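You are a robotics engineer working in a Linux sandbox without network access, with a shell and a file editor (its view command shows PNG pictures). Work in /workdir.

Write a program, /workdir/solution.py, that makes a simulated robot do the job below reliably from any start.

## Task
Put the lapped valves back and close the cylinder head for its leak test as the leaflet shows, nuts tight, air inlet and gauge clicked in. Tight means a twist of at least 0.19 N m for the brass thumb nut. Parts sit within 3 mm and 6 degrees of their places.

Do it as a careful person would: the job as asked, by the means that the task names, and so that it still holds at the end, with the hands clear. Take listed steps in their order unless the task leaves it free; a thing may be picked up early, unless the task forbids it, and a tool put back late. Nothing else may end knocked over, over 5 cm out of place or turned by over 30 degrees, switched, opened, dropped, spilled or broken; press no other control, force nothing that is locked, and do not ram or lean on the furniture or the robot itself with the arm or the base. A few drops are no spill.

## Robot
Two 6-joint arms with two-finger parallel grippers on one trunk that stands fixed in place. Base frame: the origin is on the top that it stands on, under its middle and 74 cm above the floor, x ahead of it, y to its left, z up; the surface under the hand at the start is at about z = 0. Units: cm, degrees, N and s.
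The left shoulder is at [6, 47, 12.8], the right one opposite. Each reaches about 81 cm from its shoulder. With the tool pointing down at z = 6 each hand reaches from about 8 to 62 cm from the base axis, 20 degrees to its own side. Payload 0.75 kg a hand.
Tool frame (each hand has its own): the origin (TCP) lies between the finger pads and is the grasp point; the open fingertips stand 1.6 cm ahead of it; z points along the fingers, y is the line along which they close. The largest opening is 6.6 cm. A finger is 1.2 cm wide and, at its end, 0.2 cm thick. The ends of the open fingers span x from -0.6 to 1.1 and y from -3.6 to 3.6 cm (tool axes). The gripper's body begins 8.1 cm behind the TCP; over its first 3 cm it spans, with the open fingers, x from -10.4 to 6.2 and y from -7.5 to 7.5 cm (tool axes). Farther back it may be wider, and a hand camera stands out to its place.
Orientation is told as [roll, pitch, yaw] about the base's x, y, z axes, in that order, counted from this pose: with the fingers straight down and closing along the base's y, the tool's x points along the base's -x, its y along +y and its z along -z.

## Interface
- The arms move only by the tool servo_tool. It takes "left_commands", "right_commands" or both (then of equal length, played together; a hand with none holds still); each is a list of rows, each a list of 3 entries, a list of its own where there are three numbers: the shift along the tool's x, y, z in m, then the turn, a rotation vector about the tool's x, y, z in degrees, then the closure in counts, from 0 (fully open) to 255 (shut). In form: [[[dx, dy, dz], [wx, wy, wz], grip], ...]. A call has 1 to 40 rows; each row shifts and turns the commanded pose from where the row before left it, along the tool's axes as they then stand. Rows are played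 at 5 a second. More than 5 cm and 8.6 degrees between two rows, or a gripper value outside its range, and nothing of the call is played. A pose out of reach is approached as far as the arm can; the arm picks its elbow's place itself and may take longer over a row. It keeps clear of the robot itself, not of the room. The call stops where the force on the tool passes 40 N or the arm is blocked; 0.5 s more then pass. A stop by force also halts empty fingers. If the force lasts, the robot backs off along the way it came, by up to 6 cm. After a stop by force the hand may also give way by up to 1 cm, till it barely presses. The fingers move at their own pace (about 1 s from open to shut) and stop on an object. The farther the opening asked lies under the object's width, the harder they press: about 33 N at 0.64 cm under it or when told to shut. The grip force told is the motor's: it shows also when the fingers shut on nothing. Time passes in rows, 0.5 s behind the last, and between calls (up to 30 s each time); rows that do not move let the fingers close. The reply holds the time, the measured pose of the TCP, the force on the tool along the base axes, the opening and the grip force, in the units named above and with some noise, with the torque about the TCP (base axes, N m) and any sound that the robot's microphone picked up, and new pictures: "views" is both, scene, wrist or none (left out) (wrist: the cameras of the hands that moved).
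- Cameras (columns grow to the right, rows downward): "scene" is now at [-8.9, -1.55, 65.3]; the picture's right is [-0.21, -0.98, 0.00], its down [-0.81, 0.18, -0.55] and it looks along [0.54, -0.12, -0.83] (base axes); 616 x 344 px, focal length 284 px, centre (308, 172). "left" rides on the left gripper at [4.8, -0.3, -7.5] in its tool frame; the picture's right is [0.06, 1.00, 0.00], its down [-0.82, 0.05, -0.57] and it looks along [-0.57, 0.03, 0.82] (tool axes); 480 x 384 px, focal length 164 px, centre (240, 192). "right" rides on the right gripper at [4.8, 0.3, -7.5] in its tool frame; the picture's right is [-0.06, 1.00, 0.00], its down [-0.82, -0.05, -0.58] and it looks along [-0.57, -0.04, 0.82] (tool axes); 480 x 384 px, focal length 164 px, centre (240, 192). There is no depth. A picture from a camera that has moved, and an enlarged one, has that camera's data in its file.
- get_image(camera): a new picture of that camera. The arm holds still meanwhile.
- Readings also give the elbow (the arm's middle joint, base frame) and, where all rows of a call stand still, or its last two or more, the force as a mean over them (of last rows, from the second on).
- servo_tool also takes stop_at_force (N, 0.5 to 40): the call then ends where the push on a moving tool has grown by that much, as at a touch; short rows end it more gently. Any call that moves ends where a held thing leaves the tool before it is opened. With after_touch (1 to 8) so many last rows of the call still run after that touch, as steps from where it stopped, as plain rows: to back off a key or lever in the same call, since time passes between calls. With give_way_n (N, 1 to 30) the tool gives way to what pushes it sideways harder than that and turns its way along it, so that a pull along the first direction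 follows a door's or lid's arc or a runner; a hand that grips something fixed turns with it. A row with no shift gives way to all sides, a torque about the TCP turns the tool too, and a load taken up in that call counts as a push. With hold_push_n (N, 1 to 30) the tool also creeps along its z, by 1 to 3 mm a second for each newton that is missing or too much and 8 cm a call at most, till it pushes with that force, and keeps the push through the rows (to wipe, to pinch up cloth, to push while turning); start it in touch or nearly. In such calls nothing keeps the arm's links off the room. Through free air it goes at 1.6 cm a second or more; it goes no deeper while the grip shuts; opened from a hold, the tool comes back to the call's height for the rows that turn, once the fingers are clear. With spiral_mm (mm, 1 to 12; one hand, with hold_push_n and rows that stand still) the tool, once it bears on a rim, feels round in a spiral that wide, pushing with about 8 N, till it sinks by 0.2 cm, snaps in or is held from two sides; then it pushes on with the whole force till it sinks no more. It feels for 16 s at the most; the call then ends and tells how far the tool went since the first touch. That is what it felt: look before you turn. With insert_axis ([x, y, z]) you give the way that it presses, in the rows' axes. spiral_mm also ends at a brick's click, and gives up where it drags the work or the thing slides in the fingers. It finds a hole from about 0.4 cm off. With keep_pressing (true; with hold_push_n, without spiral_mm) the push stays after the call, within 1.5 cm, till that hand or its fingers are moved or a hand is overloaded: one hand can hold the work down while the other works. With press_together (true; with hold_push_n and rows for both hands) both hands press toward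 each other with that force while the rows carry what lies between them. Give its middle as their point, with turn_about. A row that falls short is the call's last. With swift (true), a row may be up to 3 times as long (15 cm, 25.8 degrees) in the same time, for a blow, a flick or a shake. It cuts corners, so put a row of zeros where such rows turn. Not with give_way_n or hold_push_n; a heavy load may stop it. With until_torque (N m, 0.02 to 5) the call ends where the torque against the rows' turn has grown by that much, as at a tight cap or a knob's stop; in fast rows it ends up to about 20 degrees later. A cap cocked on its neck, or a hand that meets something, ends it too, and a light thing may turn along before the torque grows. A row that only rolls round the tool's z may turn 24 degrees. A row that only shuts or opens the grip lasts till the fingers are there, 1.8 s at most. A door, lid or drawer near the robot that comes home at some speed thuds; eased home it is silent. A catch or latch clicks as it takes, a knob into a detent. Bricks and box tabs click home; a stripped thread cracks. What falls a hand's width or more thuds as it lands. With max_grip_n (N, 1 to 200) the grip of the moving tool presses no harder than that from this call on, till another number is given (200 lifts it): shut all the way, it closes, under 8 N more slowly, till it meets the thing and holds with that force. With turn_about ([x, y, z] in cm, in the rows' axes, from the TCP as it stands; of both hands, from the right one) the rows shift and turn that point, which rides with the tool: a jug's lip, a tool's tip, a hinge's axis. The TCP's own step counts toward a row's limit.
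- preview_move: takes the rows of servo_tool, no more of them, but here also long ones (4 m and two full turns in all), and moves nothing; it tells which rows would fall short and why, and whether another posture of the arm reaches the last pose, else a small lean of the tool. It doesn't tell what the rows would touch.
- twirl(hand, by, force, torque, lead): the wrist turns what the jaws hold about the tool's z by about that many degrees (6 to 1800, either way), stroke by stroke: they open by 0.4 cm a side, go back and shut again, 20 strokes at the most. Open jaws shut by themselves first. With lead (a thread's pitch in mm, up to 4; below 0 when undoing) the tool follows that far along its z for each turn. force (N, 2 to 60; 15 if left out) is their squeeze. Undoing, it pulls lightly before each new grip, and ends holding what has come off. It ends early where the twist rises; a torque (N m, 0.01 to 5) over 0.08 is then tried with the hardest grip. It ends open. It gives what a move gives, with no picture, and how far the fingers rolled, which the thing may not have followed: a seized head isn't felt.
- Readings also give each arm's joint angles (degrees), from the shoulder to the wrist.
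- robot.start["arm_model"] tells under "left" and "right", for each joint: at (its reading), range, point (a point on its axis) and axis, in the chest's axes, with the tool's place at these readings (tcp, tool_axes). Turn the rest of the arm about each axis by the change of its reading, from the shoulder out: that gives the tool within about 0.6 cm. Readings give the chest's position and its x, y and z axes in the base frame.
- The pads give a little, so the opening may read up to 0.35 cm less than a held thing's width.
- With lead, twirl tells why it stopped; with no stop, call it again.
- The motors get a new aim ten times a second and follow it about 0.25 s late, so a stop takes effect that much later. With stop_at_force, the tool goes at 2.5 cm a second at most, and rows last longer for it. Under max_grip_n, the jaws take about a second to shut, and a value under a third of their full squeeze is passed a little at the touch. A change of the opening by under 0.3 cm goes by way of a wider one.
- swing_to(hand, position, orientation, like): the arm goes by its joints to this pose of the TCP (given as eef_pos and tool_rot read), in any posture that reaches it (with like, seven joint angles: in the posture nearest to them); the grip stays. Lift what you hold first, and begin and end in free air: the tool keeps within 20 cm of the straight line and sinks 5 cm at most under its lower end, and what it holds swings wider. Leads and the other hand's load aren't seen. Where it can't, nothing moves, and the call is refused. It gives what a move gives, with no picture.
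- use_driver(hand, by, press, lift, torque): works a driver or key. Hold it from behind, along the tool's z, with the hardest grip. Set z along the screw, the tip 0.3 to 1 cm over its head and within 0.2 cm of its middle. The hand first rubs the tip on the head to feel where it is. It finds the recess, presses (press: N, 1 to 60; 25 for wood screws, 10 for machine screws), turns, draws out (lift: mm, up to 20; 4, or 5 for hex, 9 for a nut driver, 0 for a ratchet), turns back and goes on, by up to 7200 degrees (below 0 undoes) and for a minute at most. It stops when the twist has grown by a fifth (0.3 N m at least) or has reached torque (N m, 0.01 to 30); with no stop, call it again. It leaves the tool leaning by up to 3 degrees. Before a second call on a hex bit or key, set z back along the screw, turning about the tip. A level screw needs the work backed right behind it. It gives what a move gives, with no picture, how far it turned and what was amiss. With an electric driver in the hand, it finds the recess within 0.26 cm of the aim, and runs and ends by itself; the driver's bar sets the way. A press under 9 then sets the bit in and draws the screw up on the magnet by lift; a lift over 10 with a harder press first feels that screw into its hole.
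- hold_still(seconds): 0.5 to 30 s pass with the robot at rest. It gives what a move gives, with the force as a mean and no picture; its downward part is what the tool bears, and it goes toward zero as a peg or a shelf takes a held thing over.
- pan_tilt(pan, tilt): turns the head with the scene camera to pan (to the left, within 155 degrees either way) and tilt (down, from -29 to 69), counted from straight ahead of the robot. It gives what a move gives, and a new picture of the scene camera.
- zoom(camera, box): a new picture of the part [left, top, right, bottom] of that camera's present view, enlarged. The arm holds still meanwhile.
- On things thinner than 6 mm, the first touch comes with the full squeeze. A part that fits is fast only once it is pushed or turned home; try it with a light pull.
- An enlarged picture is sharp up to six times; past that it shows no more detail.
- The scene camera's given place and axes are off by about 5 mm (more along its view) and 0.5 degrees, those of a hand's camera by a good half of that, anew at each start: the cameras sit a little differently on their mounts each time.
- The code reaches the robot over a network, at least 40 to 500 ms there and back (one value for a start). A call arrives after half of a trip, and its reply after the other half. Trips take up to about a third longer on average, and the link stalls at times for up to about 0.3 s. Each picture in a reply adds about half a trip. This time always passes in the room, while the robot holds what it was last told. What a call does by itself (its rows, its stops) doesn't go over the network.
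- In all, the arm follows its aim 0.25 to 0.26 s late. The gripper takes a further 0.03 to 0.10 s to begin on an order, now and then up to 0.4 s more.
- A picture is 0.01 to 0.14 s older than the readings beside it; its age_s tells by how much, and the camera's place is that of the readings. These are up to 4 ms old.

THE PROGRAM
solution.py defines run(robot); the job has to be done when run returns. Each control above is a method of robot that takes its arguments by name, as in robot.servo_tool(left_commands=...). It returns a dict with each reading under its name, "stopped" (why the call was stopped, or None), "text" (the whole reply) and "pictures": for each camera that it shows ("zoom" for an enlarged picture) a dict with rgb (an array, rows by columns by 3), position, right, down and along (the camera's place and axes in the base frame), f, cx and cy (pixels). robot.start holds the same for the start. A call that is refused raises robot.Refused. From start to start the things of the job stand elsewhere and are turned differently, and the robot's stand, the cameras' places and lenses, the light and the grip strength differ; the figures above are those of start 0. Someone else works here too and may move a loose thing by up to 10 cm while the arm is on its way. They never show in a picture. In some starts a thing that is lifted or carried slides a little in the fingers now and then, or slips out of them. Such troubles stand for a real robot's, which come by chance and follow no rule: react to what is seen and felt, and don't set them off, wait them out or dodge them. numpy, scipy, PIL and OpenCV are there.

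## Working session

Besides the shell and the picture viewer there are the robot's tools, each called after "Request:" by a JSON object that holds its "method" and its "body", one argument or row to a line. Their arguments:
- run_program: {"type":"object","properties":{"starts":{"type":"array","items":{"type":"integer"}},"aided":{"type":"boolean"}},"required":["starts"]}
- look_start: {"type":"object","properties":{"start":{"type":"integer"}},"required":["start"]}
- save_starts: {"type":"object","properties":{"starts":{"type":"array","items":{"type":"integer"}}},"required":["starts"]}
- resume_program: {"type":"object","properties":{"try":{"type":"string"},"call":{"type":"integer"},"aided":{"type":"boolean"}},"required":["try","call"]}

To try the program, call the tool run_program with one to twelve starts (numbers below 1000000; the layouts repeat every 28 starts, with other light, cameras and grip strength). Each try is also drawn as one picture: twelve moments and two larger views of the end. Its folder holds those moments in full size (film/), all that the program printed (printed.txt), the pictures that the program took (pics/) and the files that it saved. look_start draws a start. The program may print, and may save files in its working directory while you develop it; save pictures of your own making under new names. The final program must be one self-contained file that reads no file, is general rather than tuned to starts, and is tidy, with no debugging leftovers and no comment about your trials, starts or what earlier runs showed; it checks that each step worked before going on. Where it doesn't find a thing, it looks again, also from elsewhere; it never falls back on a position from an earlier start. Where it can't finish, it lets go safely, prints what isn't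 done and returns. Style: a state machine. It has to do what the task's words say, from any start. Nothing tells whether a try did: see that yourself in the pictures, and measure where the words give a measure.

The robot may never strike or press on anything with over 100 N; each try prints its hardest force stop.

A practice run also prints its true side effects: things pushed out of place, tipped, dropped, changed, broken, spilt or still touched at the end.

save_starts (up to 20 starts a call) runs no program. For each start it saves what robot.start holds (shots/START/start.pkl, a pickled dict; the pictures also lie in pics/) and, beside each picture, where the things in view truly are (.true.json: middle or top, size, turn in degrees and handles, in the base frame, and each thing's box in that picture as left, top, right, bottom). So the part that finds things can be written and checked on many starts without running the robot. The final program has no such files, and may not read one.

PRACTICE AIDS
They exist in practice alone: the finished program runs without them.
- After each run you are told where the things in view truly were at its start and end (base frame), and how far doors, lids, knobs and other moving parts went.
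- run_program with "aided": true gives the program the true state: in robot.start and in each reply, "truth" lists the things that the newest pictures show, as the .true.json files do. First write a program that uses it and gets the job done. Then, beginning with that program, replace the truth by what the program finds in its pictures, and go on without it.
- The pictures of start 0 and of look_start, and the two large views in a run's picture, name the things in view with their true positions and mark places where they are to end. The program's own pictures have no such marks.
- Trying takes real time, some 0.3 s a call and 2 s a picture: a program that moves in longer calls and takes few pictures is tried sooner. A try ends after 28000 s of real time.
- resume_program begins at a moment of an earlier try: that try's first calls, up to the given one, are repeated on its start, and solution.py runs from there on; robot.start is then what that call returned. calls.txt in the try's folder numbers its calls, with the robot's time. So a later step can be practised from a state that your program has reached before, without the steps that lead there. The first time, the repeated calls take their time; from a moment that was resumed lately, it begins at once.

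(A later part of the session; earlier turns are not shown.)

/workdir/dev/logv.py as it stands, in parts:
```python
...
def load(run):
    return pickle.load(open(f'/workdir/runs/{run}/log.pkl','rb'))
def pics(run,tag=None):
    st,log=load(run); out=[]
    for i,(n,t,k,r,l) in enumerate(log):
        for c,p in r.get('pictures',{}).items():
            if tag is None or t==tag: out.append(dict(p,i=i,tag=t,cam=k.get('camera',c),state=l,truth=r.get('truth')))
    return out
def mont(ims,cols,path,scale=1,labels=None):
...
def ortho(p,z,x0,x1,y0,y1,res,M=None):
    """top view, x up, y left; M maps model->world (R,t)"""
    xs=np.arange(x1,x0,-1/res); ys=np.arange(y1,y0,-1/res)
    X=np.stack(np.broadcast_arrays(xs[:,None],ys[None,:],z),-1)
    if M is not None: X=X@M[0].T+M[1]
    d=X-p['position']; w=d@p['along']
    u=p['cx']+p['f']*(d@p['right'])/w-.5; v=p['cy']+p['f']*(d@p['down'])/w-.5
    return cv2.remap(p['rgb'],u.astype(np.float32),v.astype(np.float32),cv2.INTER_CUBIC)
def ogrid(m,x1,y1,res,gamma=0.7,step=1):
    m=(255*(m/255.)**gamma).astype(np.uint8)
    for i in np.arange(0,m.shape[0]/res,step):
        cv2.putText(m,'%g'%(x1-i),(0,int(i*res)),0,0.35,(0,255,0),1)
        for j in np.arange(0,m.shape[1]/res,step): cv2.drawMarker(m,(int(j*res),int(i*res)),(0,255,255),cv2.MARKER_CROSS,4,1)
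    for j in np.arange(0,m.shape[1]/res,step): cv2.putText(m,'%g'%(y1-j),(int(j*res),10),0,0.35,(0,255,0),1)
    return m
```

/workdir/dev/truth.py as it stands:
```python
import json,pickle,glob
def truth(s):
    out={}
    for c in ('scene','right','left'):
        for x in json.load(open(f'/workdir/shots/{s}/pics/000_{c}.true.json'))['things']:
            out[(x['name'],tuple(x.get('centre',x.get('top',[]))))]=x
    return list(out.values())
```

View /workdir/v/a.png

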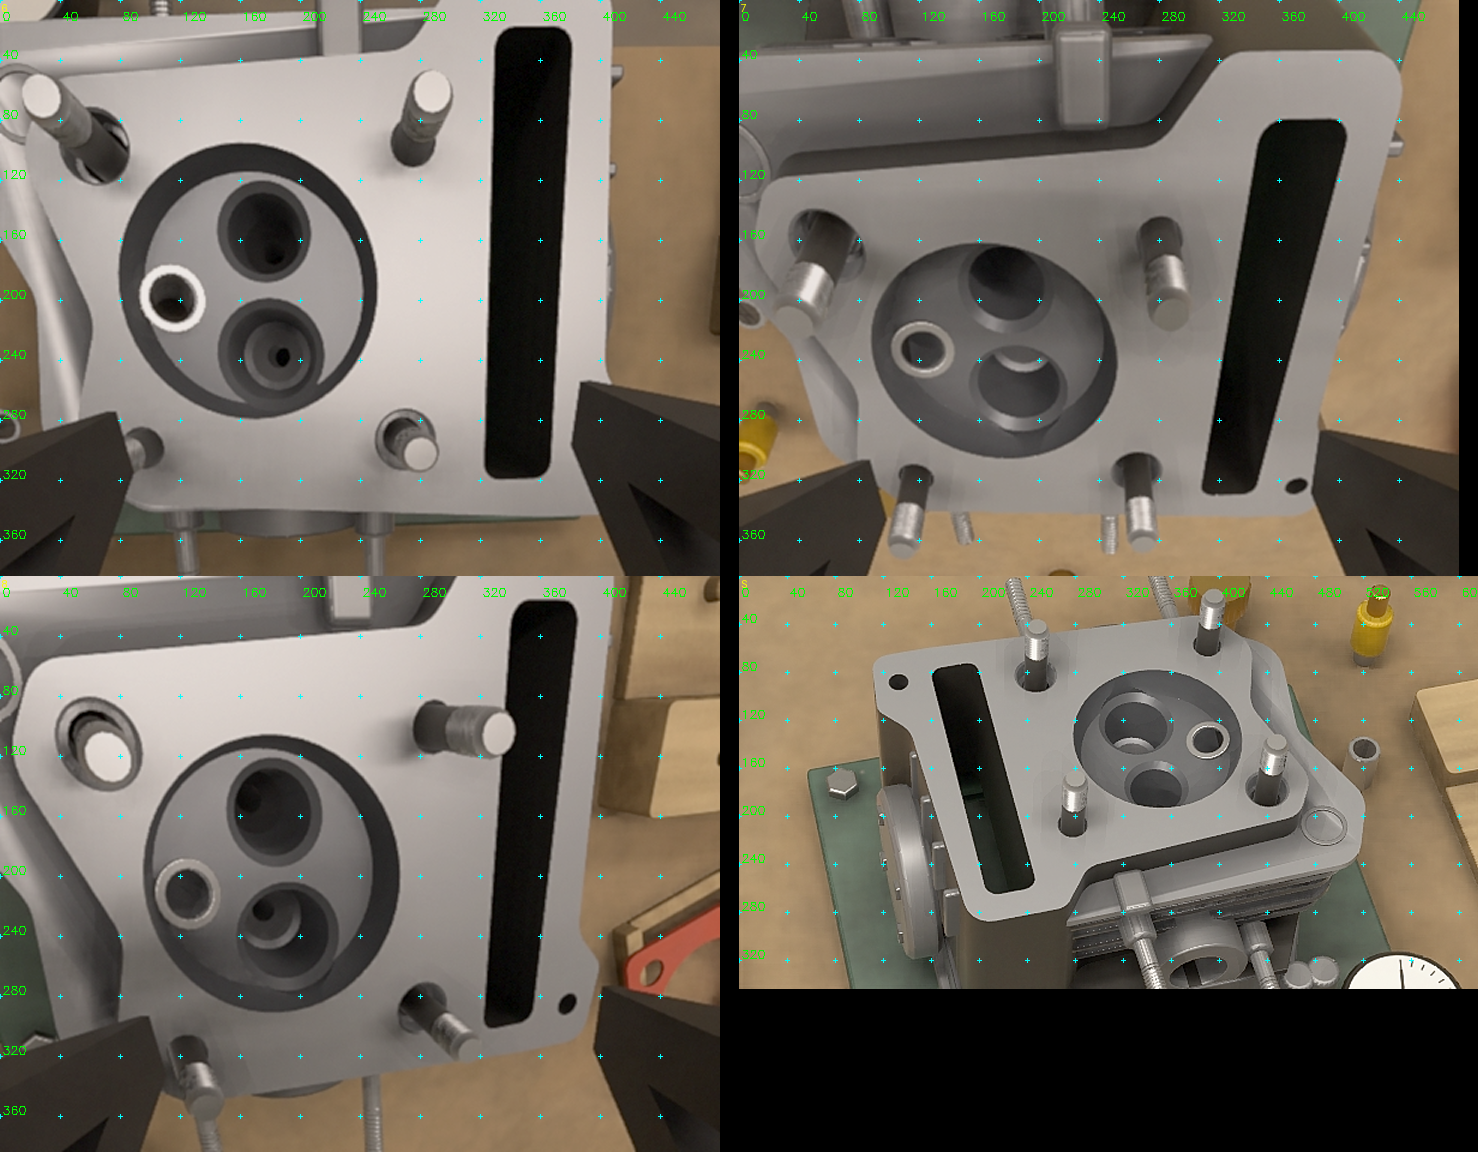

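```bash
cd /workdir; cat > /tmp/ba.py <<'EOF'
import sys; sys.path.insert(0,'dev')
from logv import *
from scipy.optimize import least_squares
from scipy.spatial.transform import Rotation as Rot
np.set_printoptions(precision=2,suppress=True,linewidth=160)
P=pics('008_start0','H'); S=pics('008_start0','S')
V=[(P[6],(0,0),1.5,dict(A=(41,97),B=(432,92),C=(420,454),sp=(172,298),t0=(494,27),t1=(572,27),t2=(549,478),t3=(484,478))),
(P[7],(739,0),1.5,dict(A=(797,320),B=(1171,311),C=(1143,542),D=(901,547),sp=(923,349),h=(1296,486),t0=(1263,119),t1=(1353,119),t2=(1254,494),t3=(1199,494))),
(P[8],(0,576),1.5,dict(A=(107,757),B=(497,734),C=(465,1046),D=(205,1107),sp=(187,893),h=(567,1004),t0=(513,601),t1=(580,599),t2=(531,1021),t3=(483,1029))),
(S[1],(739,576),1.2,dict(A=(1276,742),B=(1075,779),C=(1037,627),D=(1213,596),sp=(1208,740),h=(898,682),t0=(1038,886),t1=(987,896),t2=(930,668),t3=(977,662)))]
N=['A','B','C','D','sp','h','t0','t1','t2','t3']
X0=np.array([[25,-18,10],[25,-12,10],[31,-12,10],[31,-18,10],[28,-17,7],[32,-8,8],[23,-10,8],[23,-9,8],[31,-9,8],[31,-10,8.]])
def cam(i,x):
    p=V[i][0]; R=np.array([p['right'],p['down'],p['along']]).T; c=p['position']
    if i<3: d=x[30+6*i:36+6*i]; R=Rot.from_rotvec(d[3:],degrees=True).as_matrix()@R; c=c+d[:3]
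    return R,c
def res(x):
    X=x[:30].reshape(-1,3); o=[]
    for i,(p,off,s,ob) in enumerate(V):
        R,c=cam(i,x)
        for k,u in ob.items():
            d=(X[N.index(k)]-c)@R; o+=list(p['f']*d[:2]/d[2]+[p['cx'],p['cy']]-(np.array(u)-off)/s)
    o+=list(x[30:]/np.tile([.5,.5,.5,3,3,3],3)); o+=list((X[:4,2]-X[:4,2].mean())*100)+list((X[5:,2]-X[5:,2].mean())*100)
    return o
r=least_squares(res,np.r_[X0.ravel(),np.zeros(18)]); print(np.sqrt(np.mean(r.fun**2)))
for k,X in zip(N,r.x[:30].reshape(-1,3)): print(k,X)
print(r.x[30:].reshape(3,6))
zd=r.x[17]
ims=[]
for i in (0,2,3):
    R,c=cam(i,r.x); p=dict(V[i][0],position=c,right=R[:,0],down=R[:,1],along=R[:,2])
    ims.append(ogrid(ortho(p,zd,21,35,-21,-7,50),35,-7,50))
mont(ims[1:],2,'v/a.png')
EOF
python3 /tmp/ba.py
```

```text
0.5108119215001515
A [ 25.6  -18.65  12.31]
B [ 25.57 -12.08  12.31]
C [ 31.7  -12.3   12.31]
D [ 31.76 -18.35  12.31]
sp [ 28.43 -17.54   8.85]
h [32.41 -7.69  9.73]
t0 [ 23.53 -10.44   9.73]
t1 [23.53 -8.84  9.73]
t2 [32.72 -8.85  9.73]
t3 [ 32.65 -10.44   9.73]
[[ 0.13 -0.46 -0.18  4.47 -0.19  2.09]
 [-0.41 -0.15  0.16  1.63  0.68  3.24]
 [-0.02 -0.28  0.14  2.66 -1.87  2.01]]
```

View /workdir/v/a.png

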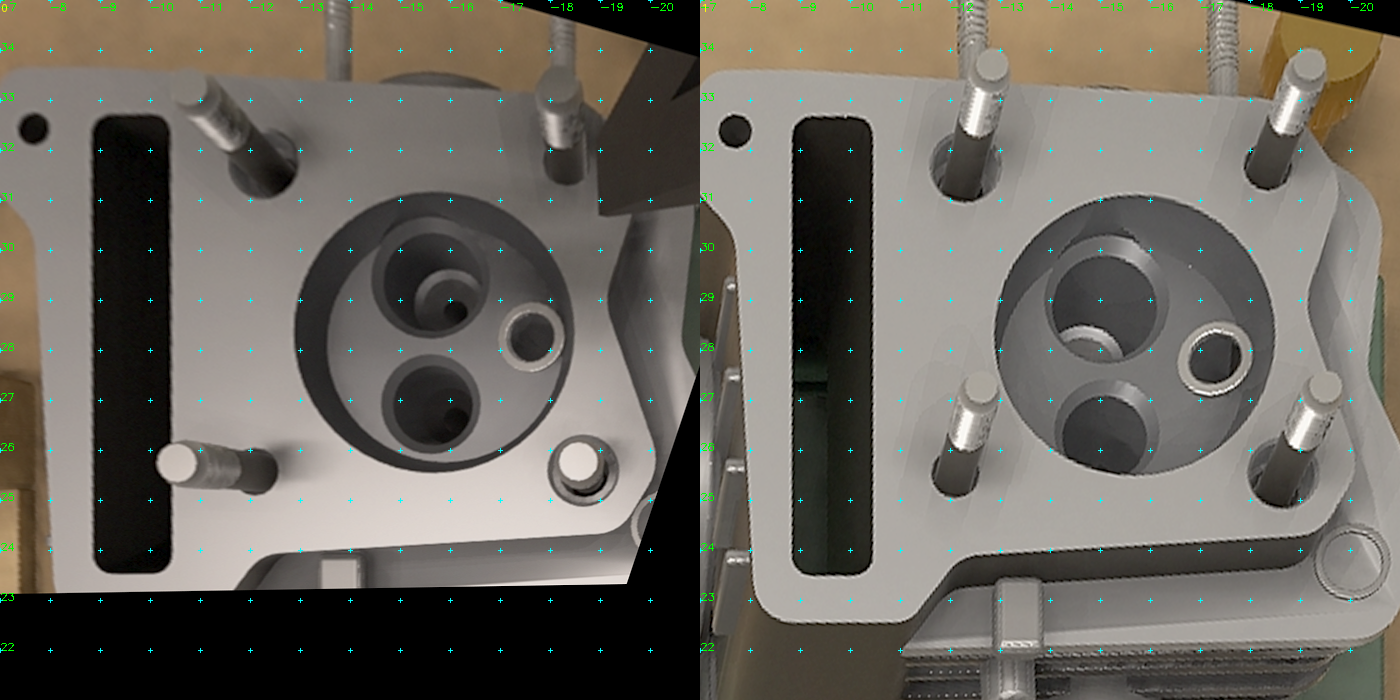

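```bash
mkdir -p /workdir/src; cd /workdir; cat > src/10_geometry.py <<'EOF'
import cv2
import numpy as np
from scipy.optimize import least_squares
from scipy.spatial.transform import Rotation

# --------------------------------------------------------------------------------------------
# Geometry. Lengths are in cm, angles in degrees; a pose is a 4 x 4 matrix.
# --------------------------------------------------------------------------------------------

EX, EY, EZ = np.eye(3)
TOOL_DOWN = np.diag([-1.0, 1.0, -1.0])


def unit(v):
    v = np.asarray(v, float)
    return v / np.maximum(np.linalg.norm(v, axis=-1, keepdims=True), 1e-12)


def turn(vector):
    """Rotation matrix of a rotation vector."""
    return cv2.Rodrigues(np.radians(np.asarray(vector, float)))[0]


def turn_of(matrix):
    """Rotation vector of a rotation matrix."""
    return Rotation.from_matrix(matrix[:3, :3]).as_rotvec(degrees=True)


def turn_between(a, b):
    """Smallest rotation that takes direction a to direction b."""
    axis = np.cross(unit(a), unit(b))
    if np.linalg.norm(axis) < 1e-9:
        axis = np.cross(a, EX if abs(unit(a)[0]) < 0.9 else EY)
    return turn(unit(axis) * angle_between(a, b))


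def angle_between(a, b):
    return float(np.degrees(np.arccos(np.clip(unit(a) @ unit(b), -1, 1))))


def wrap(angle):
    return (angle + 180.0) % 360.0 - 180.0


def heading(v):
    return float(np.degrees(np.arctan2(v[1], v[0])))


def level(angle):
    """Level direction with this heading."""
    return np.array([np.cos(np.radians(angle)), np.sin(np.radians(angle)), 0.0])


def pose(position=(0, 0, 0), rotation=None):
    result = np.eye(4)
    result[:3, 3] = position
    if rotation is not None:
        result[:3, :3] = rotation
    return result


def inverse(a):
    return pose(-a[:3, :3].T @ a[:3, 3], a[:3, :3].T)


def apply(a, points):
    return np.asarray(points, float) @ a[:3, :3].T + a[:3, 3]


def shifted(a, shift):
    return pose(shift) @ a


def nudged(a, step):
    """The pose moved by step[:3] and turned by step[3:], both along its own axes."""
    return a @ pose(step[:3], turn(step[3:]))


def difference(a, b):
    """The step that nudges pose a into pose b."""
    d = inverse(a) @ b
    return np.r_[d[:3, 3], turn_of(d)]


def flat(x, y, z, yaw):
    return pose([x, y, z], turn(EZ * yaw))
EOF
cat > src/30_edges.py <<'EOF'
# --------------------------------------------------------------------------------------------
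# Pictures, and the fitting of a shape's edges to them
# --------------------------------------------------------------------------------------------


class View:
    """A picture with its camera's pose in the frame in which things are to be measured."""

    BINS = 8

    def __init__(self, picture, camera=None):
        self.rgb = picture["rgb"]
        self.f = picture["f"]
        self.centre = np.array([picture["cx"], picture["cy"]]) - 0.5
        self.size = np.array(self.rgb.shape[1::-1])
        self.camera = camera_pose(picture) if camera is None else camera
        self.lab = cv2.cvtColor(self.rgb.astype(np.float32) / 255, cv2.COLOR_RGB2Lab)
        smooth = cv2.GaussianBlur(self.lab, (0, 0), 1.0)
        self.dx = cv2.Scharr(smooth, -1, 1, 0, scale=1 / 32)
        self.dy = cv2.Scharr(smooth, -1, 0, 1, scale=1 / 32)
        energy = np.sqrt((self.dx ** 2 + self.dy ** 2).sum(-1))
        self.grain = max(float(np.percentile(energy, 30)), 0.1)
        self.hidden = np.zeros(self.rgb.shape[:2], np.uint8)
        self.hidden[[0, 1, -2, -1]] = self.hidden[:, [0, 1, -2, -1]] = 1
        self.responses = {}

    @property
    def eye(self):
        return self.camera[:3, 3]

    def project(self, points):
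        local = (np.asarray(points, float) - self.eye) @ self.camera[:3, :3]
        return self.f * local[..., :2] / np.maximum(local[..., 2:], 0.1) + self.centre

    def rays(self, pixels):
        local = (np.asarray(pixels, float) - self.centre) / self.f
        return unit(np.concatenate([local, np.ones_like(local[..., :1])], -1) @ self.camera[:3, :3].T)

    def on_plane(self, pixels, z):
        rays = self.rays(pixels)
        return self.eye + rays * (z - self.eye[2]) / np.minimum(rays[..., 2:], -0.05)

    def scale_at(self, point):
        """Pixels per cm."""
        return self.f / max((point - self.eye) @ self.camera[:3, 2], 1.0)

    def hide(self, points, margin=3):
        """Leave out what lies behind the convex body with these corners."""
        hull = cv2.convexHull(np.round(self.project(points)).clip(-20000, 20000).astype(np.int32))
        cv2.fillConvexPoly(self.hidden, hull, 1)
        cv2.polylines(self.hidden, [hull], True, 1, 2 * int(margin) + 1)

    def lookup(self, image, pixels):
        at = np.clip(np.rint(pixels), 0, self.size - 1).astype(int)
        return image[at[..., 1], at[..., 0]]

    def shows(self, pixels):
        return self.lookup(self.hidden, pixels) == 0

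    def response(self, slack):
        """For each direction and pixel, how well an edge within slack pixels has that normal."""
        slack = int(round(slack))
        if slack not in self.responses:
            xx, yy, xy = (self.dx ** 2).sum(-1), (self.dy ** 2).sum(-1), (self.dx * self.dy).sum(-1)
            strength = (xx + yy) / (xx + yy + (4 * self.grain) ** 2) * (self.hidden == 0)
            normal = 0.5 * np.arctan2(2 * xy, xx - yy)
            disc = cv2.getStructuringElement(cv2.MORPH_ELLIPSE, (2 * slack + 1, 2 * slack + 1))
            layers = [cv2.dilate((strength * np.cos(normal - np.pi * k / self.BINS) ** 16).astype(np.float32), disc)
                      for k in range(self.BINS)]
            layers = [layer - cv2.blur(layer, (8 * slack + 17,) * 2) for layer in layers]
            self.responses[slack] = np.stack(layers, -1) * (self.hidden == 0)[..., None]
        return self.responses[slack]

    def find_edges(self, pixels, normals, signs, reach):
        """Offset of the likeliest edge along each normal, and its weight from 0 to 1."""
        steps = np.arange(-np.ceil(reach) - 1, np.ceil(reach) + 1.1, dtype=np.float32)
        at = (pixels[:, None] + steps[None, :, None] * normals[:, None]).astype(np.float32)
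        dx, dy = (cv2.remap(d, at[..., 0], at[..., 1], cv2.INTER_LINEAR) for d in (self.dx, self.dy))
        across = dx * normals[:, None, :1] + dy * normals[:, None, 1:]
        power = (across ** 2).sum(-1)
        height = np.sqrt(power)
        quality = (power / ((dx ** 2 + dy ** 2).sum(-1) + 1e-9)) ** 4 * power / (power + (4 * self.grain) ** 2)
        quality *= (across[..., 0] * signs[:, None] >= 0) * self.shows(at)
        peak = (height[:, 1:-1] >= height[:, :-2]) & (height[:, 1:-1] > height[:, 2:])
        merit = (quality * height ** 0.3 * np.exp(-(steps / reach) ** 2))[:, 1:-1] * peak
        row, best = np.arange(len(pixels)), merit.argmax(1) + 1
        before, top, after = height[row, best - 1], height[row, best], height[row, best + 1]
        fraction = np.clip(0.5 * (after - before) / np.maximum(2 * top - before - after, 1e-6), -0.5, 0.5)
        return steps[best] + fraction, quality[row, best] * (merit.max(1) > 0)


def camera_pose(picture):
    axes = np.array([picture["right"], picture["down"], picture["along"]]).T
    return pose(picture["position"], Rotation.from_matrix(axes).as_matrix())


def outline(shape, placed, view):
    """The edges of a placed shape that the view can show: points, pixels, normals and signs."""
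    points, tangents, signs = shape.edges(apply(inverse(placed), view.eye))
    world = apply(placed, points)
    pixels = view.project(world)
    along = view.project(apply(placed, points + 0.01 * tangents)) - pixels
    keep = view.shows(pixels) & (np.linalg.norm(along, axis=1) > 1e-3 * view.scale_at(placed[:3, 3]))
    normals = unit(along[keep]) @ [[0.0, 1.0], [-1.0, 0.0]]
    return points[keep], pixels[keep], normals, signs[keep]


def edge_terms(shape, placed, view, reach):
    """Offsets of the picture's edges, their weights, and how a nudge of the shape moves them."""
    points, pixels, normals, signs = outline(shape, placed, view)
    if len(points) == 0:
        return np.zeros(0), np.zeros(0), np.zeros((0, 6))
    offsets, weights = view.find_edges(pixels, normals, signs, reach)
    to_camera = inverse(view.camera) @ placed
    local = apply(to_camera, points)
    depth = np.maximum(local[:, 2:], 0.1)
    slope = np.hstack([normals, -(normals * local[:, :2]).sum(1, keepdims=True) / depth]) * view.f / depth
    slope = slope @ to_camera[:3, :3]
    return offsets, weights, np.hstack([slope, np.radians(np.cross(points, slope))])


def fit(shape, guess, views, spread, reaches=(8, 6, 4, 3, 2.5, 2, 2), expected=None):
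    """Move the shape till its edges lie on those of the pictures.

    spread is how far off the expected pose (by default the guess) may be, in each of the six
    directions of a nudge. Returns the pose and the share of edges that were found on it.
    """
    expected = guess if expected is None else expected
    stiffness = np.diag(1 / np.asarray(spread, float) ** 2)
    placed, share = guess, 0.0
    for reach in reaches:
        terms = [edge_terms(shape, placed, view, reach) for view in views]
        offsets, weights, slopes = (np.concatenate(part) for part in zip(*terms))
        if len(offsets) < 12:
            return placed, 0.0
        pull, step = stiffness @ difference(placed, expected), np.zeros(6)
        for width in (0.6 * reach, 0.4 * reach, 0.3 * reach):
            misfit = offsets - slopes @ step
            trust = weights / (1 + (misfit / width) ** 2) ** 2 / (1 + width ** 2)
            step = np.linalg.solve(slopes.T @ (trust[:, None] * slopes) + stiffness, slopes.T @ (trust * offsets) + pull)
        placed = nudged(placed, step)
        share = float(np.mean(weights * np.exp(-((offsets - slopes @ step) / 1.5) ** 2)))
    return placed, share


def sweep(shape, placed, view, radius, slack, count=1):
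    """Slide the shape's outline over the picture; the best matches as (score, pose)."""
    _, pixels, normals, _ = outline(shape, placed, view)
    if len(pixels) < 12:
        return []
    pixels, normals = pixels[::len(pixels) // 160 + 1], normals[::len(normals) // 160 + 1]
    bins = np.rint(np.arctan2(normals[:, 1], normals[:, 0]) * View.BINS / np.pi).astype(int) % View.BINS
    radius, stride = int(radius), max(int(slack), 1)
    response = np.pad(view.response(slack), ((radius, radius), (radius, radius), (0, 0)))
    span = 2 * radius + 1
    scores = sum(response[y:y + span:stride, x:x + span:stride, k]
                 for (x, y), k in zip(np.rint(pixels).astype(int), bins)) / len(pixels)
    middle, found = pixels.mean(0), []
    for _ in range(count):
        y, x = np.unravel_index(scores.argmax(), scores.shape)
        swing = turn_between(view.rays(middle), view.rays(middle + np.array([x, y]) * stride - radius))
        found.append((float(scores[y, x]), pose(view.eye, swing) @ shifted(placed, -view.eye)))
        scores[max(y - 2, 0):y + 3, max(x - 2, 0):x + 3] = -1
    return found
EOF
cat > dev/lib.py <<'EOF'
import glob,sys
sys.path.insert(0,'/workdir/dev')
from logv import *
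from truth import truth
import json,time
np.set_printoptions(precision=2,suppress=True,linewidth=170)
for _f in sorted(glob.glob('/workdir/src/*.py')): exec(compile(open(_f).read(),_f,'exec'))
def draw(view,items,scale=1,gamma=0.8):
    m=(255*(view.rgb/255.)**gamma).astype(np.uint8)
    m[view.hidden>0]=(m[view.hidden>0]*0.7+np.array([0,0,50])).astype(np.uint8)
    m=cv2.resize(m,None,fx=scale,fy=scale,interpolation=cv2.INTER_CUBIC)
    cols=[(0,255,0),(255,0,255),(0,255,255),(255,255,0),(255,0,0)]
    for k,(shape,T) in enumerate(items):
        for u in outline(shape,T,view)[1]:
            cv2.circle(m,tuple(int(v) for v in np.rint(((u+.5)*scale-.5)*16)),12,cols[k%5],-1,cv2.LINE_AA,4)
    return m
def crop(m,c,w,h=None):
    h=h or w
    return cv2.getRectSubPix(m,(int(w),int(h)),(float(c[0]),float(c[1])))
def bundle(make,params,obs,free,reaches=(4,3,2,2),prior=None,verbose=True):
    """make(params)->shape; obs: list of [views, pose, spread, expected]; refines params in `free` and poses"""
    params=dict(params); p0=dict(params)
    for reach in reaches:
        shape=make(params); n=len(free)
        H=np.diag([1/(prior or {}).get(k,0.2)**2 for k in free]); b=H@np.array([p0[k]-params[k] for k in free])
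        alts=[make({**params,k:params[k]+1e-3}) for k in free]; sh=[]
        for o in obs:
            views,T,spread,exp=o
            T,share=fit(shape,T,views,spread,(reach,reach),exp); o[1]=T; sh.append(share)
            A=np.zeros((n+6,n+6)); g=np.zeros(n+6)
            for v in views:
                pts,pix,nor,sg=outline(shape,T,v)
                if len(pts)==0: continue
                off,w,J=edge_terms(shape,T,v,reach)
                eye=apply(inverse(T),v.eye)
                allp=shape.all_edges(eye)[0]; idx=[np.abs(allp-p).sum(1).argmin() for p in pts]
                Jp=np.stack([((v.project(apply(T,a.all_edges(eye)[0][idx]))-pix)*nor).sum(1)/1e-3 for a in alts],1)
                w=w/(1+(off/(0.4*reach))**2)**2; JJ=np.hstack([Jp,J])
                A+=JJ.T@(w[:,None]*JJ); g+=JJ.T@(w*off)
            K=np.diag(1/np.array(spread,float)**2); A[n:,n:]+=K; g[n:]+=K@difference(T,exp)
            Ci=np.linalg.inv(A[n:,n:]); H+=A[:n,:n]-A[:n,n:]@Ci@A[n:,:n]; b+=g[:n]-A[:n,n:]@Ci@g[n:]
        d=np.linalg.solve(H,b)
        for k,x in zip(free,d): params[k]+=x
        if verbose: print('reach',reach,'share %.3f'%np.mean(sh),'max step %.3f'%np.abs(d).max())
    return params,dict(zip(free,np.sqrt(np.diag(np.linalg.inv(H)))))
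EOF
cat > dev/headfit.py <<'EOF'
from lib import *
def circ(c,r,n,sign=0):
    a=np.arange(n)*2*np.pi/n; d=np.c_[np.cos(a),np.sin(a),0*a]
    return np.array(c)+r*d,np.cross(EZ,d),np.full(n,sign)
def seg(a,b,n,sign=0):
    a=np.array(a,float);b=np.array(b,float);t=(np.arange(n)[:,None]+.5)/n
    return a+(b-a)*t,np.tile(unit(b-a),(n,1)),np.full(n,sign)
P0=dict(R=2.8,tx0=-4.82,tx1=4.33,ty0=5.21,ty1=6.81,hx=4.05,hy=7.95,hr=.3,Ax=-2.75,Ay=-3.0,Bx=-2.78,By=3.57,Cx=3.35,Cy=3.35,Dx=3.4,Dy=-2.7,big=.68,small=.45,top=2.58,rt=.33,rs=.39,
 Lx=1.35,Ly=.1,Lr=1.25,Lz=-1.0,Lr2=1.05,Lz2=-1.2,Sx=-1.2,Sy=.1,Sr=1.05,Sr2=.85,px=.08,py=-1.9,pz=-.88,pr=.68,pr2=.48,gz=-3.3,gr=.3,
 o1a=5.17,o1b=4.72,o2a=-4.05,o2b=-4.42,o3a=7.5,o3b=7.9,o4=-5.85,o5a=-3.65,o5b=-4.3,o6a=-3.6,o6b=-3.9)
class HeadP:
    def __init__(s,p): s.p=p
    def all_edges(s,eye):
        p=type('P',(),s.p); E=[circ([0,0,0],p.R,70,1),circ([p.hx,p.hy,0],p.hr,10,1)]
        E+=[seg([p.tx0+.5,p.ty0,0],[p.tx1-.5,p.ty0,0],32,1),seg([p.tx1,p.ty0+.45,0],[p.tx1,p.ty1-.45,0],6,1),seg([p.tx1-.5,p.ty1,0],[p.tx0+.5,p.ty1,0],32,1),seg([p.tx0,p.ty1-.45,0],[p.tx0,p.ty0+.45,0],6,1)]
        E+=[seg([p.o1a,7.5,0],[p.o1b,-2.3,0],30),seg([p.o2a,-2.9,0],[p.o2b,3.2,0],20),seg([-4.9,p.o3a,0],[1.6,p.o3b,0],20),seg([p.o4,5,0],[p.o4,6.7,0],7),seg([0,p.o5a,0],[-2.1,p.o5b,0],8),seg([1.1,p.o6a,0],[2.6,p.o6b,0],6)]
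        vis=[np.ones(len(e[0]),bool) for e in E]
        def add(e,v=None): E.append(e); vis.append(np.ones(len(e[0]),bool) if v is None else v)
        def through(pts,c,r):
            t=(c[2]-pts[:,2])/(eye[2]-pts[:,2]); q=pts+t[:,None]*(eye-pts); return np.hypot(*(q[:,:2]-c[:2]).T)<r-.04
        studs=[(p.Ax,p.Ay,p.big),(p.Bx,p.By,p.small),(p.Cx,p.Cy,p.big),(p.Dx,p.Dy,p.small)]
        for x,y,r in studs: add(circ([x,y,0],r,18))
        for x,y,z,r,n in((p.Lx,p.Ly,p.Lz,p.Lr,30),(p.Lx,p.Ly,p.Lz2,p.Lr2,30),(p.Sx,p.Sy,p.Lz,p.Sr,30),(p.Sx,p.Sy,p.Lz2,p.Sr2,30),(p.px,p.py,p.pz,p.pr,18),(p.px,p.py,p.pz,p.pr2,14)):
            e=circ([x,y,z],r,n); add(e,through(e[0],np.zeros(3),p.R))
        for x,y,r in((p.Lx,p.Ly,p.Lr2),(p.Sx,p.Sy,p.Sr2)):
            e=circ([x,y,p.gz],p.gr,12,1); add(e,through(e[0],np.array([x,y,p.Lz2]),r))
        pts=np.concatenate([e[0] for e in E]); v=np.concatenate(vis)
        for x,y,r in studs:
            d=eye-pts; t=((np.array([x,y])-pts[:,:2])*d[:,:2]).sum(1)/(d[:,:2]**2).sum(1)
            t=np.clip(t,-pts[:,2]/d[:,2],(p.top-pts[:,2])/d[:,2]); q=pts+t[:,None]*d
            v&=np.hypot(q[:,0]-x,q[:,1]-y)>p.rs+.03
        vis=[v]
        for x,y,r in studs:
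            add(circ([x,y,p.top],p.rt,14))
            d=eye[:2]-[x,y]; D=np.linalg.norm(d); a=np.arctan2(d[1],d[0]); b=np.arccos(min(p.rs/D,1))
            for s_ in(1,-1):
                q=np.array([x,y])+p.rs*np.array([np.cos(a+s_*b),np.sin(a+s_*b)]); add(seg([*q,.1],[*q,p.top-.2],8),np.full(8,D>2))
        return [np.concatenate(x) for x in zip(*E)]+[np.concatenate(vis)]
    def edges(s,eye):
        a,b,c,v=s.all_edges(eye); return a[v],b[v],c[v]
if __name__=='__main__':
    T0=flat(28.35,-15.65,9.73,0); sh=HeadP(P0); obs=[]
    H=pics('008_start0','H'); Z=pics('008_start0','Hz')
    for a,b in list(zip(H,Z))+[(pics('008_start0','S')[1],None)]:
        v=View(a); best=(0,None); t=time.time()
        if b is not None: v.hidden[cv2.dilate((cv2.morphologyEx(((v.lab[...,0]<16)&(np.arange(384)[:,None]>230)&(np.abs(np.arange(480)-240)>110)).astype(np.uint8),cv2.MORPH_OPEN,np.ones((9,9)))),np.ones((9,9)))>0]=1
        c=[x for yaw in(-4,0,4) for x in sweep(sh,nudged(T0,np.array([0,0,0,0,0,yaw])),v,70,5,2)]
        for sc,T in sorted(c,key=lambda x:-x[0])[:3]:
            T,s=fit(sh,T,[v],[1,1,1,5,5,5],(12,10,8,6,4,3,2.5,2))
            if s>best[0]: best=(s,T)
        print('%.2f'%best[0],end=' ')
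        obs.append([[v]+([View(b)] if b else []),best[1],[3,3,3,20,20,20],best[1]])
    free=[k for k in P0 if k!='R']
    P,sd=bundle(HeadP,P0,obs,free,(6,5,4,3,3,2,2,2))
    print({k:round(float(v),3) for k,v in P.items()}); print({k:round(float(v),3) for k,v in sd.items() if v>0.004})
    mont([draw(obs[i][0][j],[(HeadP(P),obs[i][1])],1.5) for i,j in((0,0),(7,0),(16,1),(-1,0))],2,'/workdir/v/a.png')
    pickle.dump((P,[(o[1],o[0][0].camera) for o in obs],[h['state'] for h in H]),open('/workdir/dev/head.pkl','wb'))
EOF
cd dev; time python3 headfit.py
```

```text
0.50 0.51 0.49 0.53 0.51 0.52 0.54 0.53 0.55 0.49 0.44 0.50 0.54 0.41 0.45 0.50 0.51 0.50 0.49 0.57 reach 6 share 0.440 max step 0.114
reach 5 share 0.521 max step 0.057
reach 4 share 0.552 max step 0.017
reach 3 share 0.564 max step 0.014
reach 3 share 0.568 max step 0.016
reach 2 share 0.571 max step 0.011
reach 2 share 0.573 max step 0.009
reach 2 share 0.574 max step 0.008
{'R': 2.8, 'tx0': -4.79, 'tx1': 4.373, 'ty0': 5.234, 'ty1': 6.831, 'hx': 4.082, 'hy': 7.974, 'hr': 0.316, 'Ax': -2.76, 'Ay': -2.968, 'Bx': -2.761, 'By': 3.578, 'Cx': 3.373, 'Cy': 3.375, 'Dx': 3.377, 'Dy': -2.658, 'big': 0.714, 'small': 0.476, 'top': 2.655, 'rt': 0.304, 'rs': 0.395, 'Lx': 1.368, 'Ly': 0.105, 'Lr': 1.238, 'Lz': -1.094, 'Lr2': 1.084, 'Lz2': -1.121, 'Sx': -1.19, 'Sy': 0.126, 'Sr': 1.034, 'Sr2': 0.879, 'px': 0.096, 'py': -1.85, 'pz': -0.869, 'pr': 0.72, 'pr2': 0.534, 'gz': -3.331, 'gr': 0.328, 'o1a': 5.364, 'o1b': 4.745, 'o2a': -4.036, 'o2b': -4.39, 'o3a': 7.62, 'o3b': 7.962, 'o4': -5.738, 'o5a': -3.597, 'o5b': -4.308, 'o6a': -3.544, 'o6b': -4.034}
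{'tx0': 0.005, 'tx1': 0.007, 'hx': 0.009, 'hy': 0.009, 'hr': 0.006, 'Dx': 0.004, 'Dy': 0.004, 'top': 0.004, 'Lz': 0.008, 'Lz2': 0.008, 'pz': 0.007, 'gz': 0.028, 'gr': 0.007, 'o1a': 0.007, 'o1b': 0.004, 'o3a': 0.006, 'o3b': 0.005, 'o4': 0.006, 'o5a': 0.01, 'o5b': 0.012, 'o6a': 0.011, 'o6b': 0.012}
real	0m31.206s
user	0m46.887s
sys	0m0.496s
```

View /workdir/v/a.png

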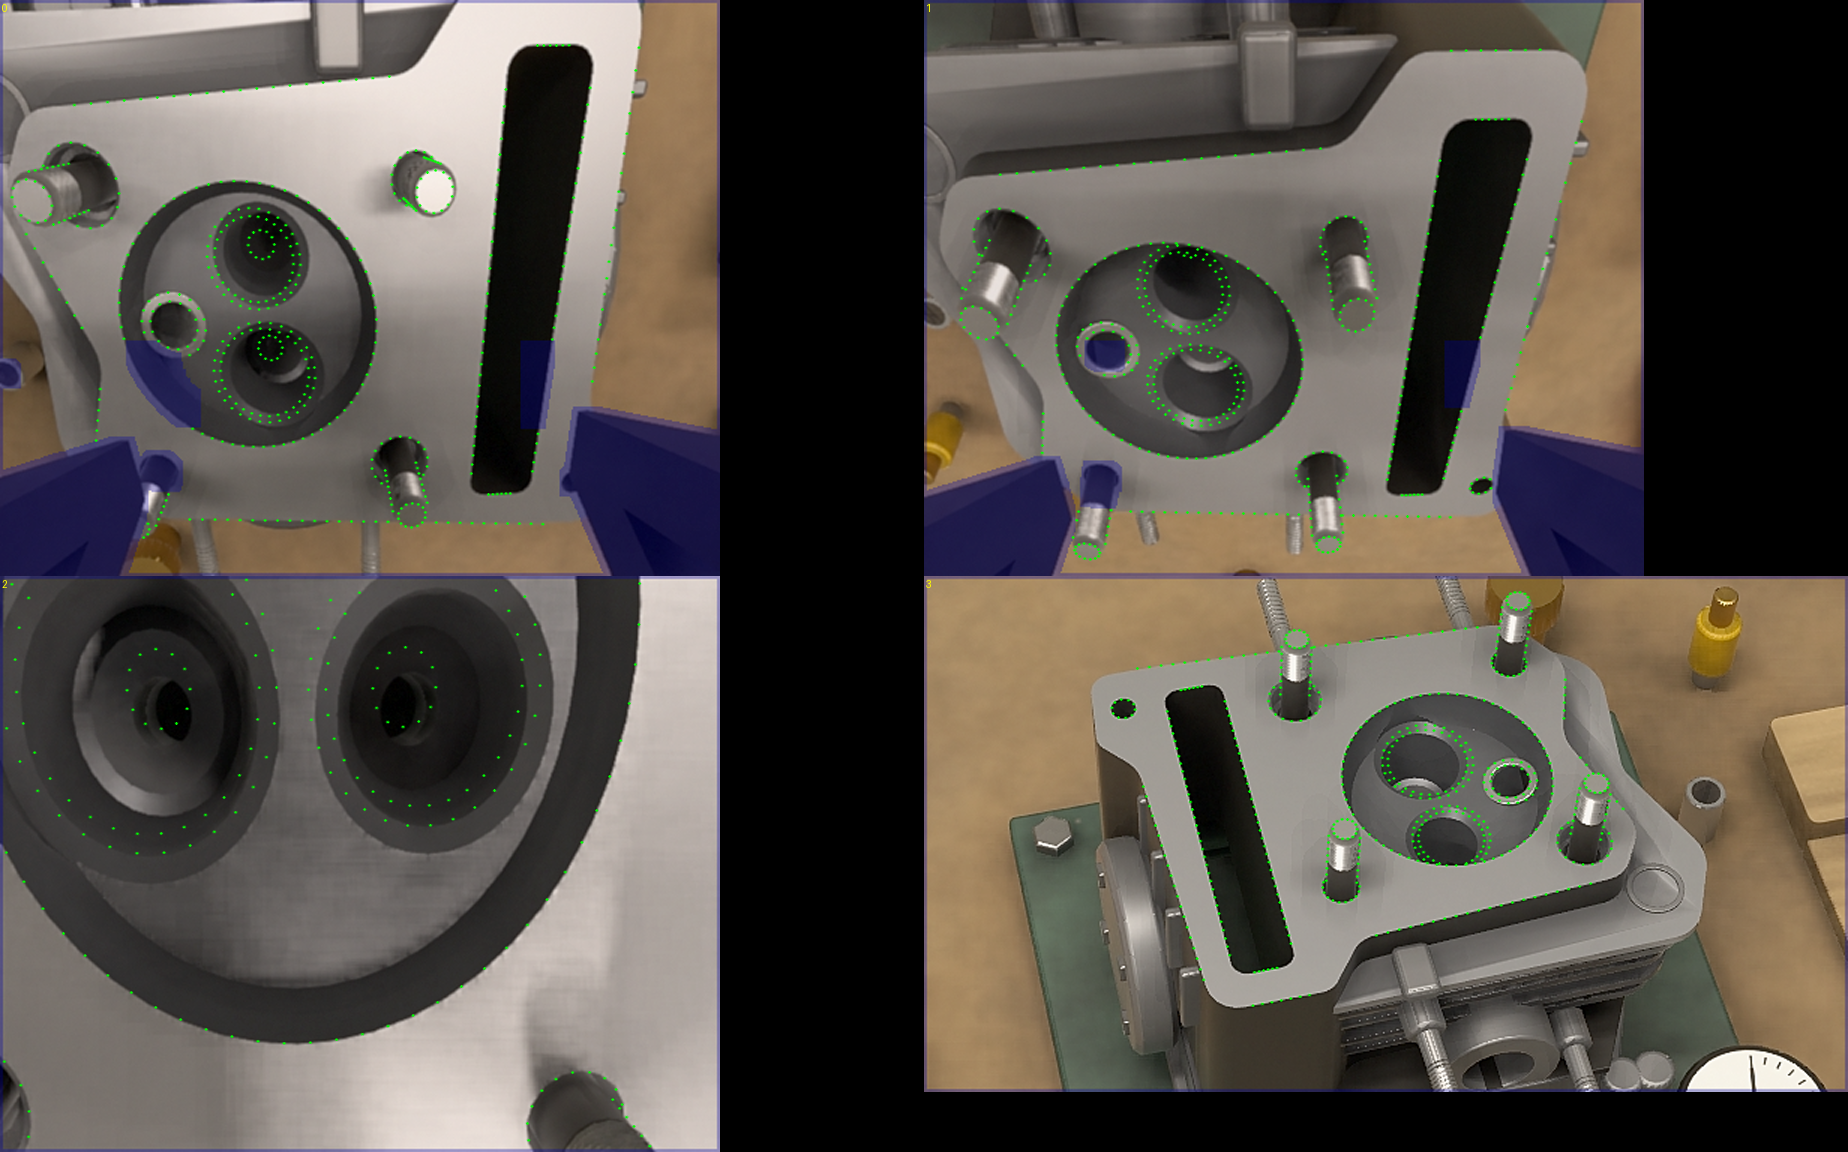

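```bash
cd /workdir/dev; cat > /tmp/c.py <<'EOF'
import sys; sys.path.insert(0,'/workdir/dev')
from headfit import *
P,TT,ST=pickle.load(open('head.pkl','rb'))
Z=pics('008_start0','Hz')
V=[View(z,inverse(T)@c) for z,(T,c) in zip(Z,TT)]
def score(x,y,z,r,lim):
    pts,tan,_=circ([x,y,z],r,40); tot=0;n=0
    for v in V:
        t=(lim[2]-z)/(v.eye[2]-z); q=pts+t*(v.eye-pts); ok=np.hypot(q[:,0]-lim[0],q[:,1]-lim[1])<lim[3]
        u=v.project(pts); ok&=v.shows(u); nn=unit(v.project(pts+.01*tan)-u)@[[0,1.],[-1,0]]
        g=np.abs(v.lookup(v.dx[...,0],u)*nn[:,0]+v.lookup(v.dy[...,0],u)*nn[:,1])
        tot+=(np.minimum(g,1.5)*ok).sum(); n+=ok.sum()
    return tot/(n+40)
from scipy.optimize import minimize
rng=np.random.default_rng(0)
for name,x0 in(('L',1.37),('S',-1.17)):
    found=[]
    for k in range(45):
        deep=k>=15
        s=np.array([x0+rng.normal(0,.05),-.08+rng.normal(0,.05),rng.uniform(-4,-2) if deep else rng.uniform(-1.4,-.8),rng.choice([rng.uniform(.2,.35),rng.uniform(.55,.95)]) if deep else rng.uniform(.8,1.35)])
        lim=(x0,-.08,-1.1,1.05 if name=='L' else .85) if deep else (0,0,0,2.78)
        r=minimize(lambda p:-score(*p,lim),s,method='Nelder-Mead',options=dict(initial_simplex=s+np.vstack([np.zeros(4),np.diag([.05,.05,.15,.05])]),maxfev=130))
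        found.append((-r.fun,r.x))
    found.sort(key=lambda a:-a[0]); keep=[]
    for f,x in found:
        if all(np.abs(x-y).max()>.08 for _,y in keep): keep.append((f,x))
    for f,x in keep[:7]: print(name,'%.2f'%f,np.round(x,3).tolist())
Ts=TT[-1][0]; print('scene head',Ts[:3,3],turn_of(Ts))
for (T,c),s in zip(TT,ST):
    E=Ts@inverse(T)@c; tool=pose(s['right_eef_pos'],Rotation.from_euler('xyz',s['right_tool_rot'],degrees=True).as_matrix()@TOOL_DOWN)
    true=E@inverse(c)@tool
    print(np.delete(s['right_joint angles'],2),'dp',true[:3,3]-tool[:3,3],'rot world',turn_of(true@inverse(tool)),'tool',difference(tool,true)[3:])
EOF
time python3 /tmp/c.py
```

```text
L 1.12 [1.379, 0.308, -3.641, 0.309]
L 1.11 [1.382, 0.306, -3.034, 0.864]
L 0.71 [1.3, 0.203, -1.193, 1.174]
L 0.64 [1.268, 0.177, -3.403, 0.871]
L 0.62 [1.453, 0.212, -3.991, 0.833]
L 0.59 [1.445, 0.065, -3.429, 0.772]
L 0.58 [1.467, 0.099, -3.858, 0.92]
S 0.74 [-1.399, 0.235, -1.208, 0.974]
S 0.72 [-1.187, 0.203, -1.026, 0.947]
S 0.70 [-1.277, 0.179, -1.039, 0.966]
S 0.65 [-1.167, -0.199, -1.014, 1.349]
S 0.64 [-1.123, -0.029, -1.012, 1.406]
S 0.62 [-1.159, -0.216, -1.151, 1.368]
S 0.58 [-1.357, -0.039, -1.193, 1.192]
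scene head [ 28.23 -15.66   9.83] [-0.07  0.1   0.01]
[54.7  9.3 88.7 -0.3 81.8 54.9] dp [-0.2   0.42  0.13] rot world [ 3.12 -0.06  2.73] tool [-3.14 -0.05 -2.71]
[56.5 10.5 88.1 -0.2 81.8 -3.2] dp [-0.46  0.54  0.15] rot world [3.23 0.4  2.74] tool [-1.96 -2.6  -2.74]
[ 58.3  10.5  88.8  -0.5  81.6 -61.1] dp [-0.67  0.44  0.13] rot world [2.95 0.87 2.72] tool [ 0.73 -2.98 -2.74]
[  58.3    7.8   92.6   -0.5   80.7 -121.2] dp [-0.67  0.22  0.11] rot world [2.55 0.78 2.7 ] tool [ 2.54 -0.75 -2.72]
[ 54.4   7.6  92.6  -0.2  80.8 113.7] dp [-0.21  0.18  0.1 ] rot world [ 2.74 -0.11  2.69] tool [-1.53  2.25 -2.71]
[ 55.8   6.5  94.2  -0.2  80.3 165.5] dp [-0.41  0.08  0.11] rot world [2.51 0.12 2.68] tool [ 0.91  2.32 -2.69]
[45.3 22.  73.4 13.9 99.  46.1] dp [ 0.03  0.34 -0.03] rot world [ 4.12 -0.4   2.09] tool [-3.16 -0.39 -3.36]
[ 67.3   2.  100.1 -19.4  72.   72. ] dp [-0.56  0.39  0.12] rot world [1.89 0.73 3.1 ] tool [-2.83  0.67 -2.3 ]
[ 45.4  -2.8 106.6  15.   63.3  40.3] dp [0.04 0.21 0.44] rot world [ 2.9  -1.71  1.85] tool [-2.9  -0.99 -2.31]
[ 61.2  26.5  65.4  -9.9 105.9  59.8] dp [-0.27  0.42 -0.23] rot world [3.1  1.61 3.02] tool [-3.09  0.45 -3.4 ]
[ 64.5  32.8  57.9 -11.6 112.1 -27.2] dp [-0.62  0.5  -0.35] rot world [3.1  2.65 2.74] tool [-1.25 -3.1  -3.61]
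[ 46.2  -5.7 110.4  19.5  59.3 -51.8] dp [-0.24  0.23  0.56] rot world [ 2.84 -1.44  1.82] tool [ 0.58 -2.82 -2.27]
[ 44.   29.2  64.5  21.  107.9 -43.3] dp [-0.26  0.41  0.07] rot world [4.6  0.08 1.62] tool [-0.06 -3.17 -3.7 ]
[ 62.9  11.6  91.5  -0.2  78.2 -27. ] dp [-0.75  0.6   0.11] rot world [3.17 1.03 2.63] tool [-0.98 -3.15 -2.67]
[ 61.3  11.7  90.4  -0.3  78.3 -28.6] dp [-0.68  0.57  0.11] rot world [3.11 0.94 2.66] tool [-0.92 -3.11 -2.67]
[ 59.4  13.3  88.3  -0.3  78.8 -30.5] dp [-0.62  0.59  0.1 ] rot world [3.12 0.77 2.66] tool [-0.76 -3.12 -2.66]
[ 57.7  14.6  86.1  -0.3  79.7 -32.2] dp [-0.54  0.53  0.09] rot world [3.18 0.73 2.66] tool [-0.72 -3.18 -2.66]
[ 56.1  16.   84.1  -0.3  80.3 -33.9] dp [-0.5   0.53  0.09] rot world [3.07 0.6  2.65] tool [-0.58 -3.07 -2.65]
[ 54.4  17.6  81.6  -0.3  81.2 -35.6] dp [-0.42  0.5   0.06] rot world [3.01 0.47 2.69] tool [-0.46 -3.01 -2.69]
real	0m13.238s
user	0m13.264s
sys	0m0.165s
```

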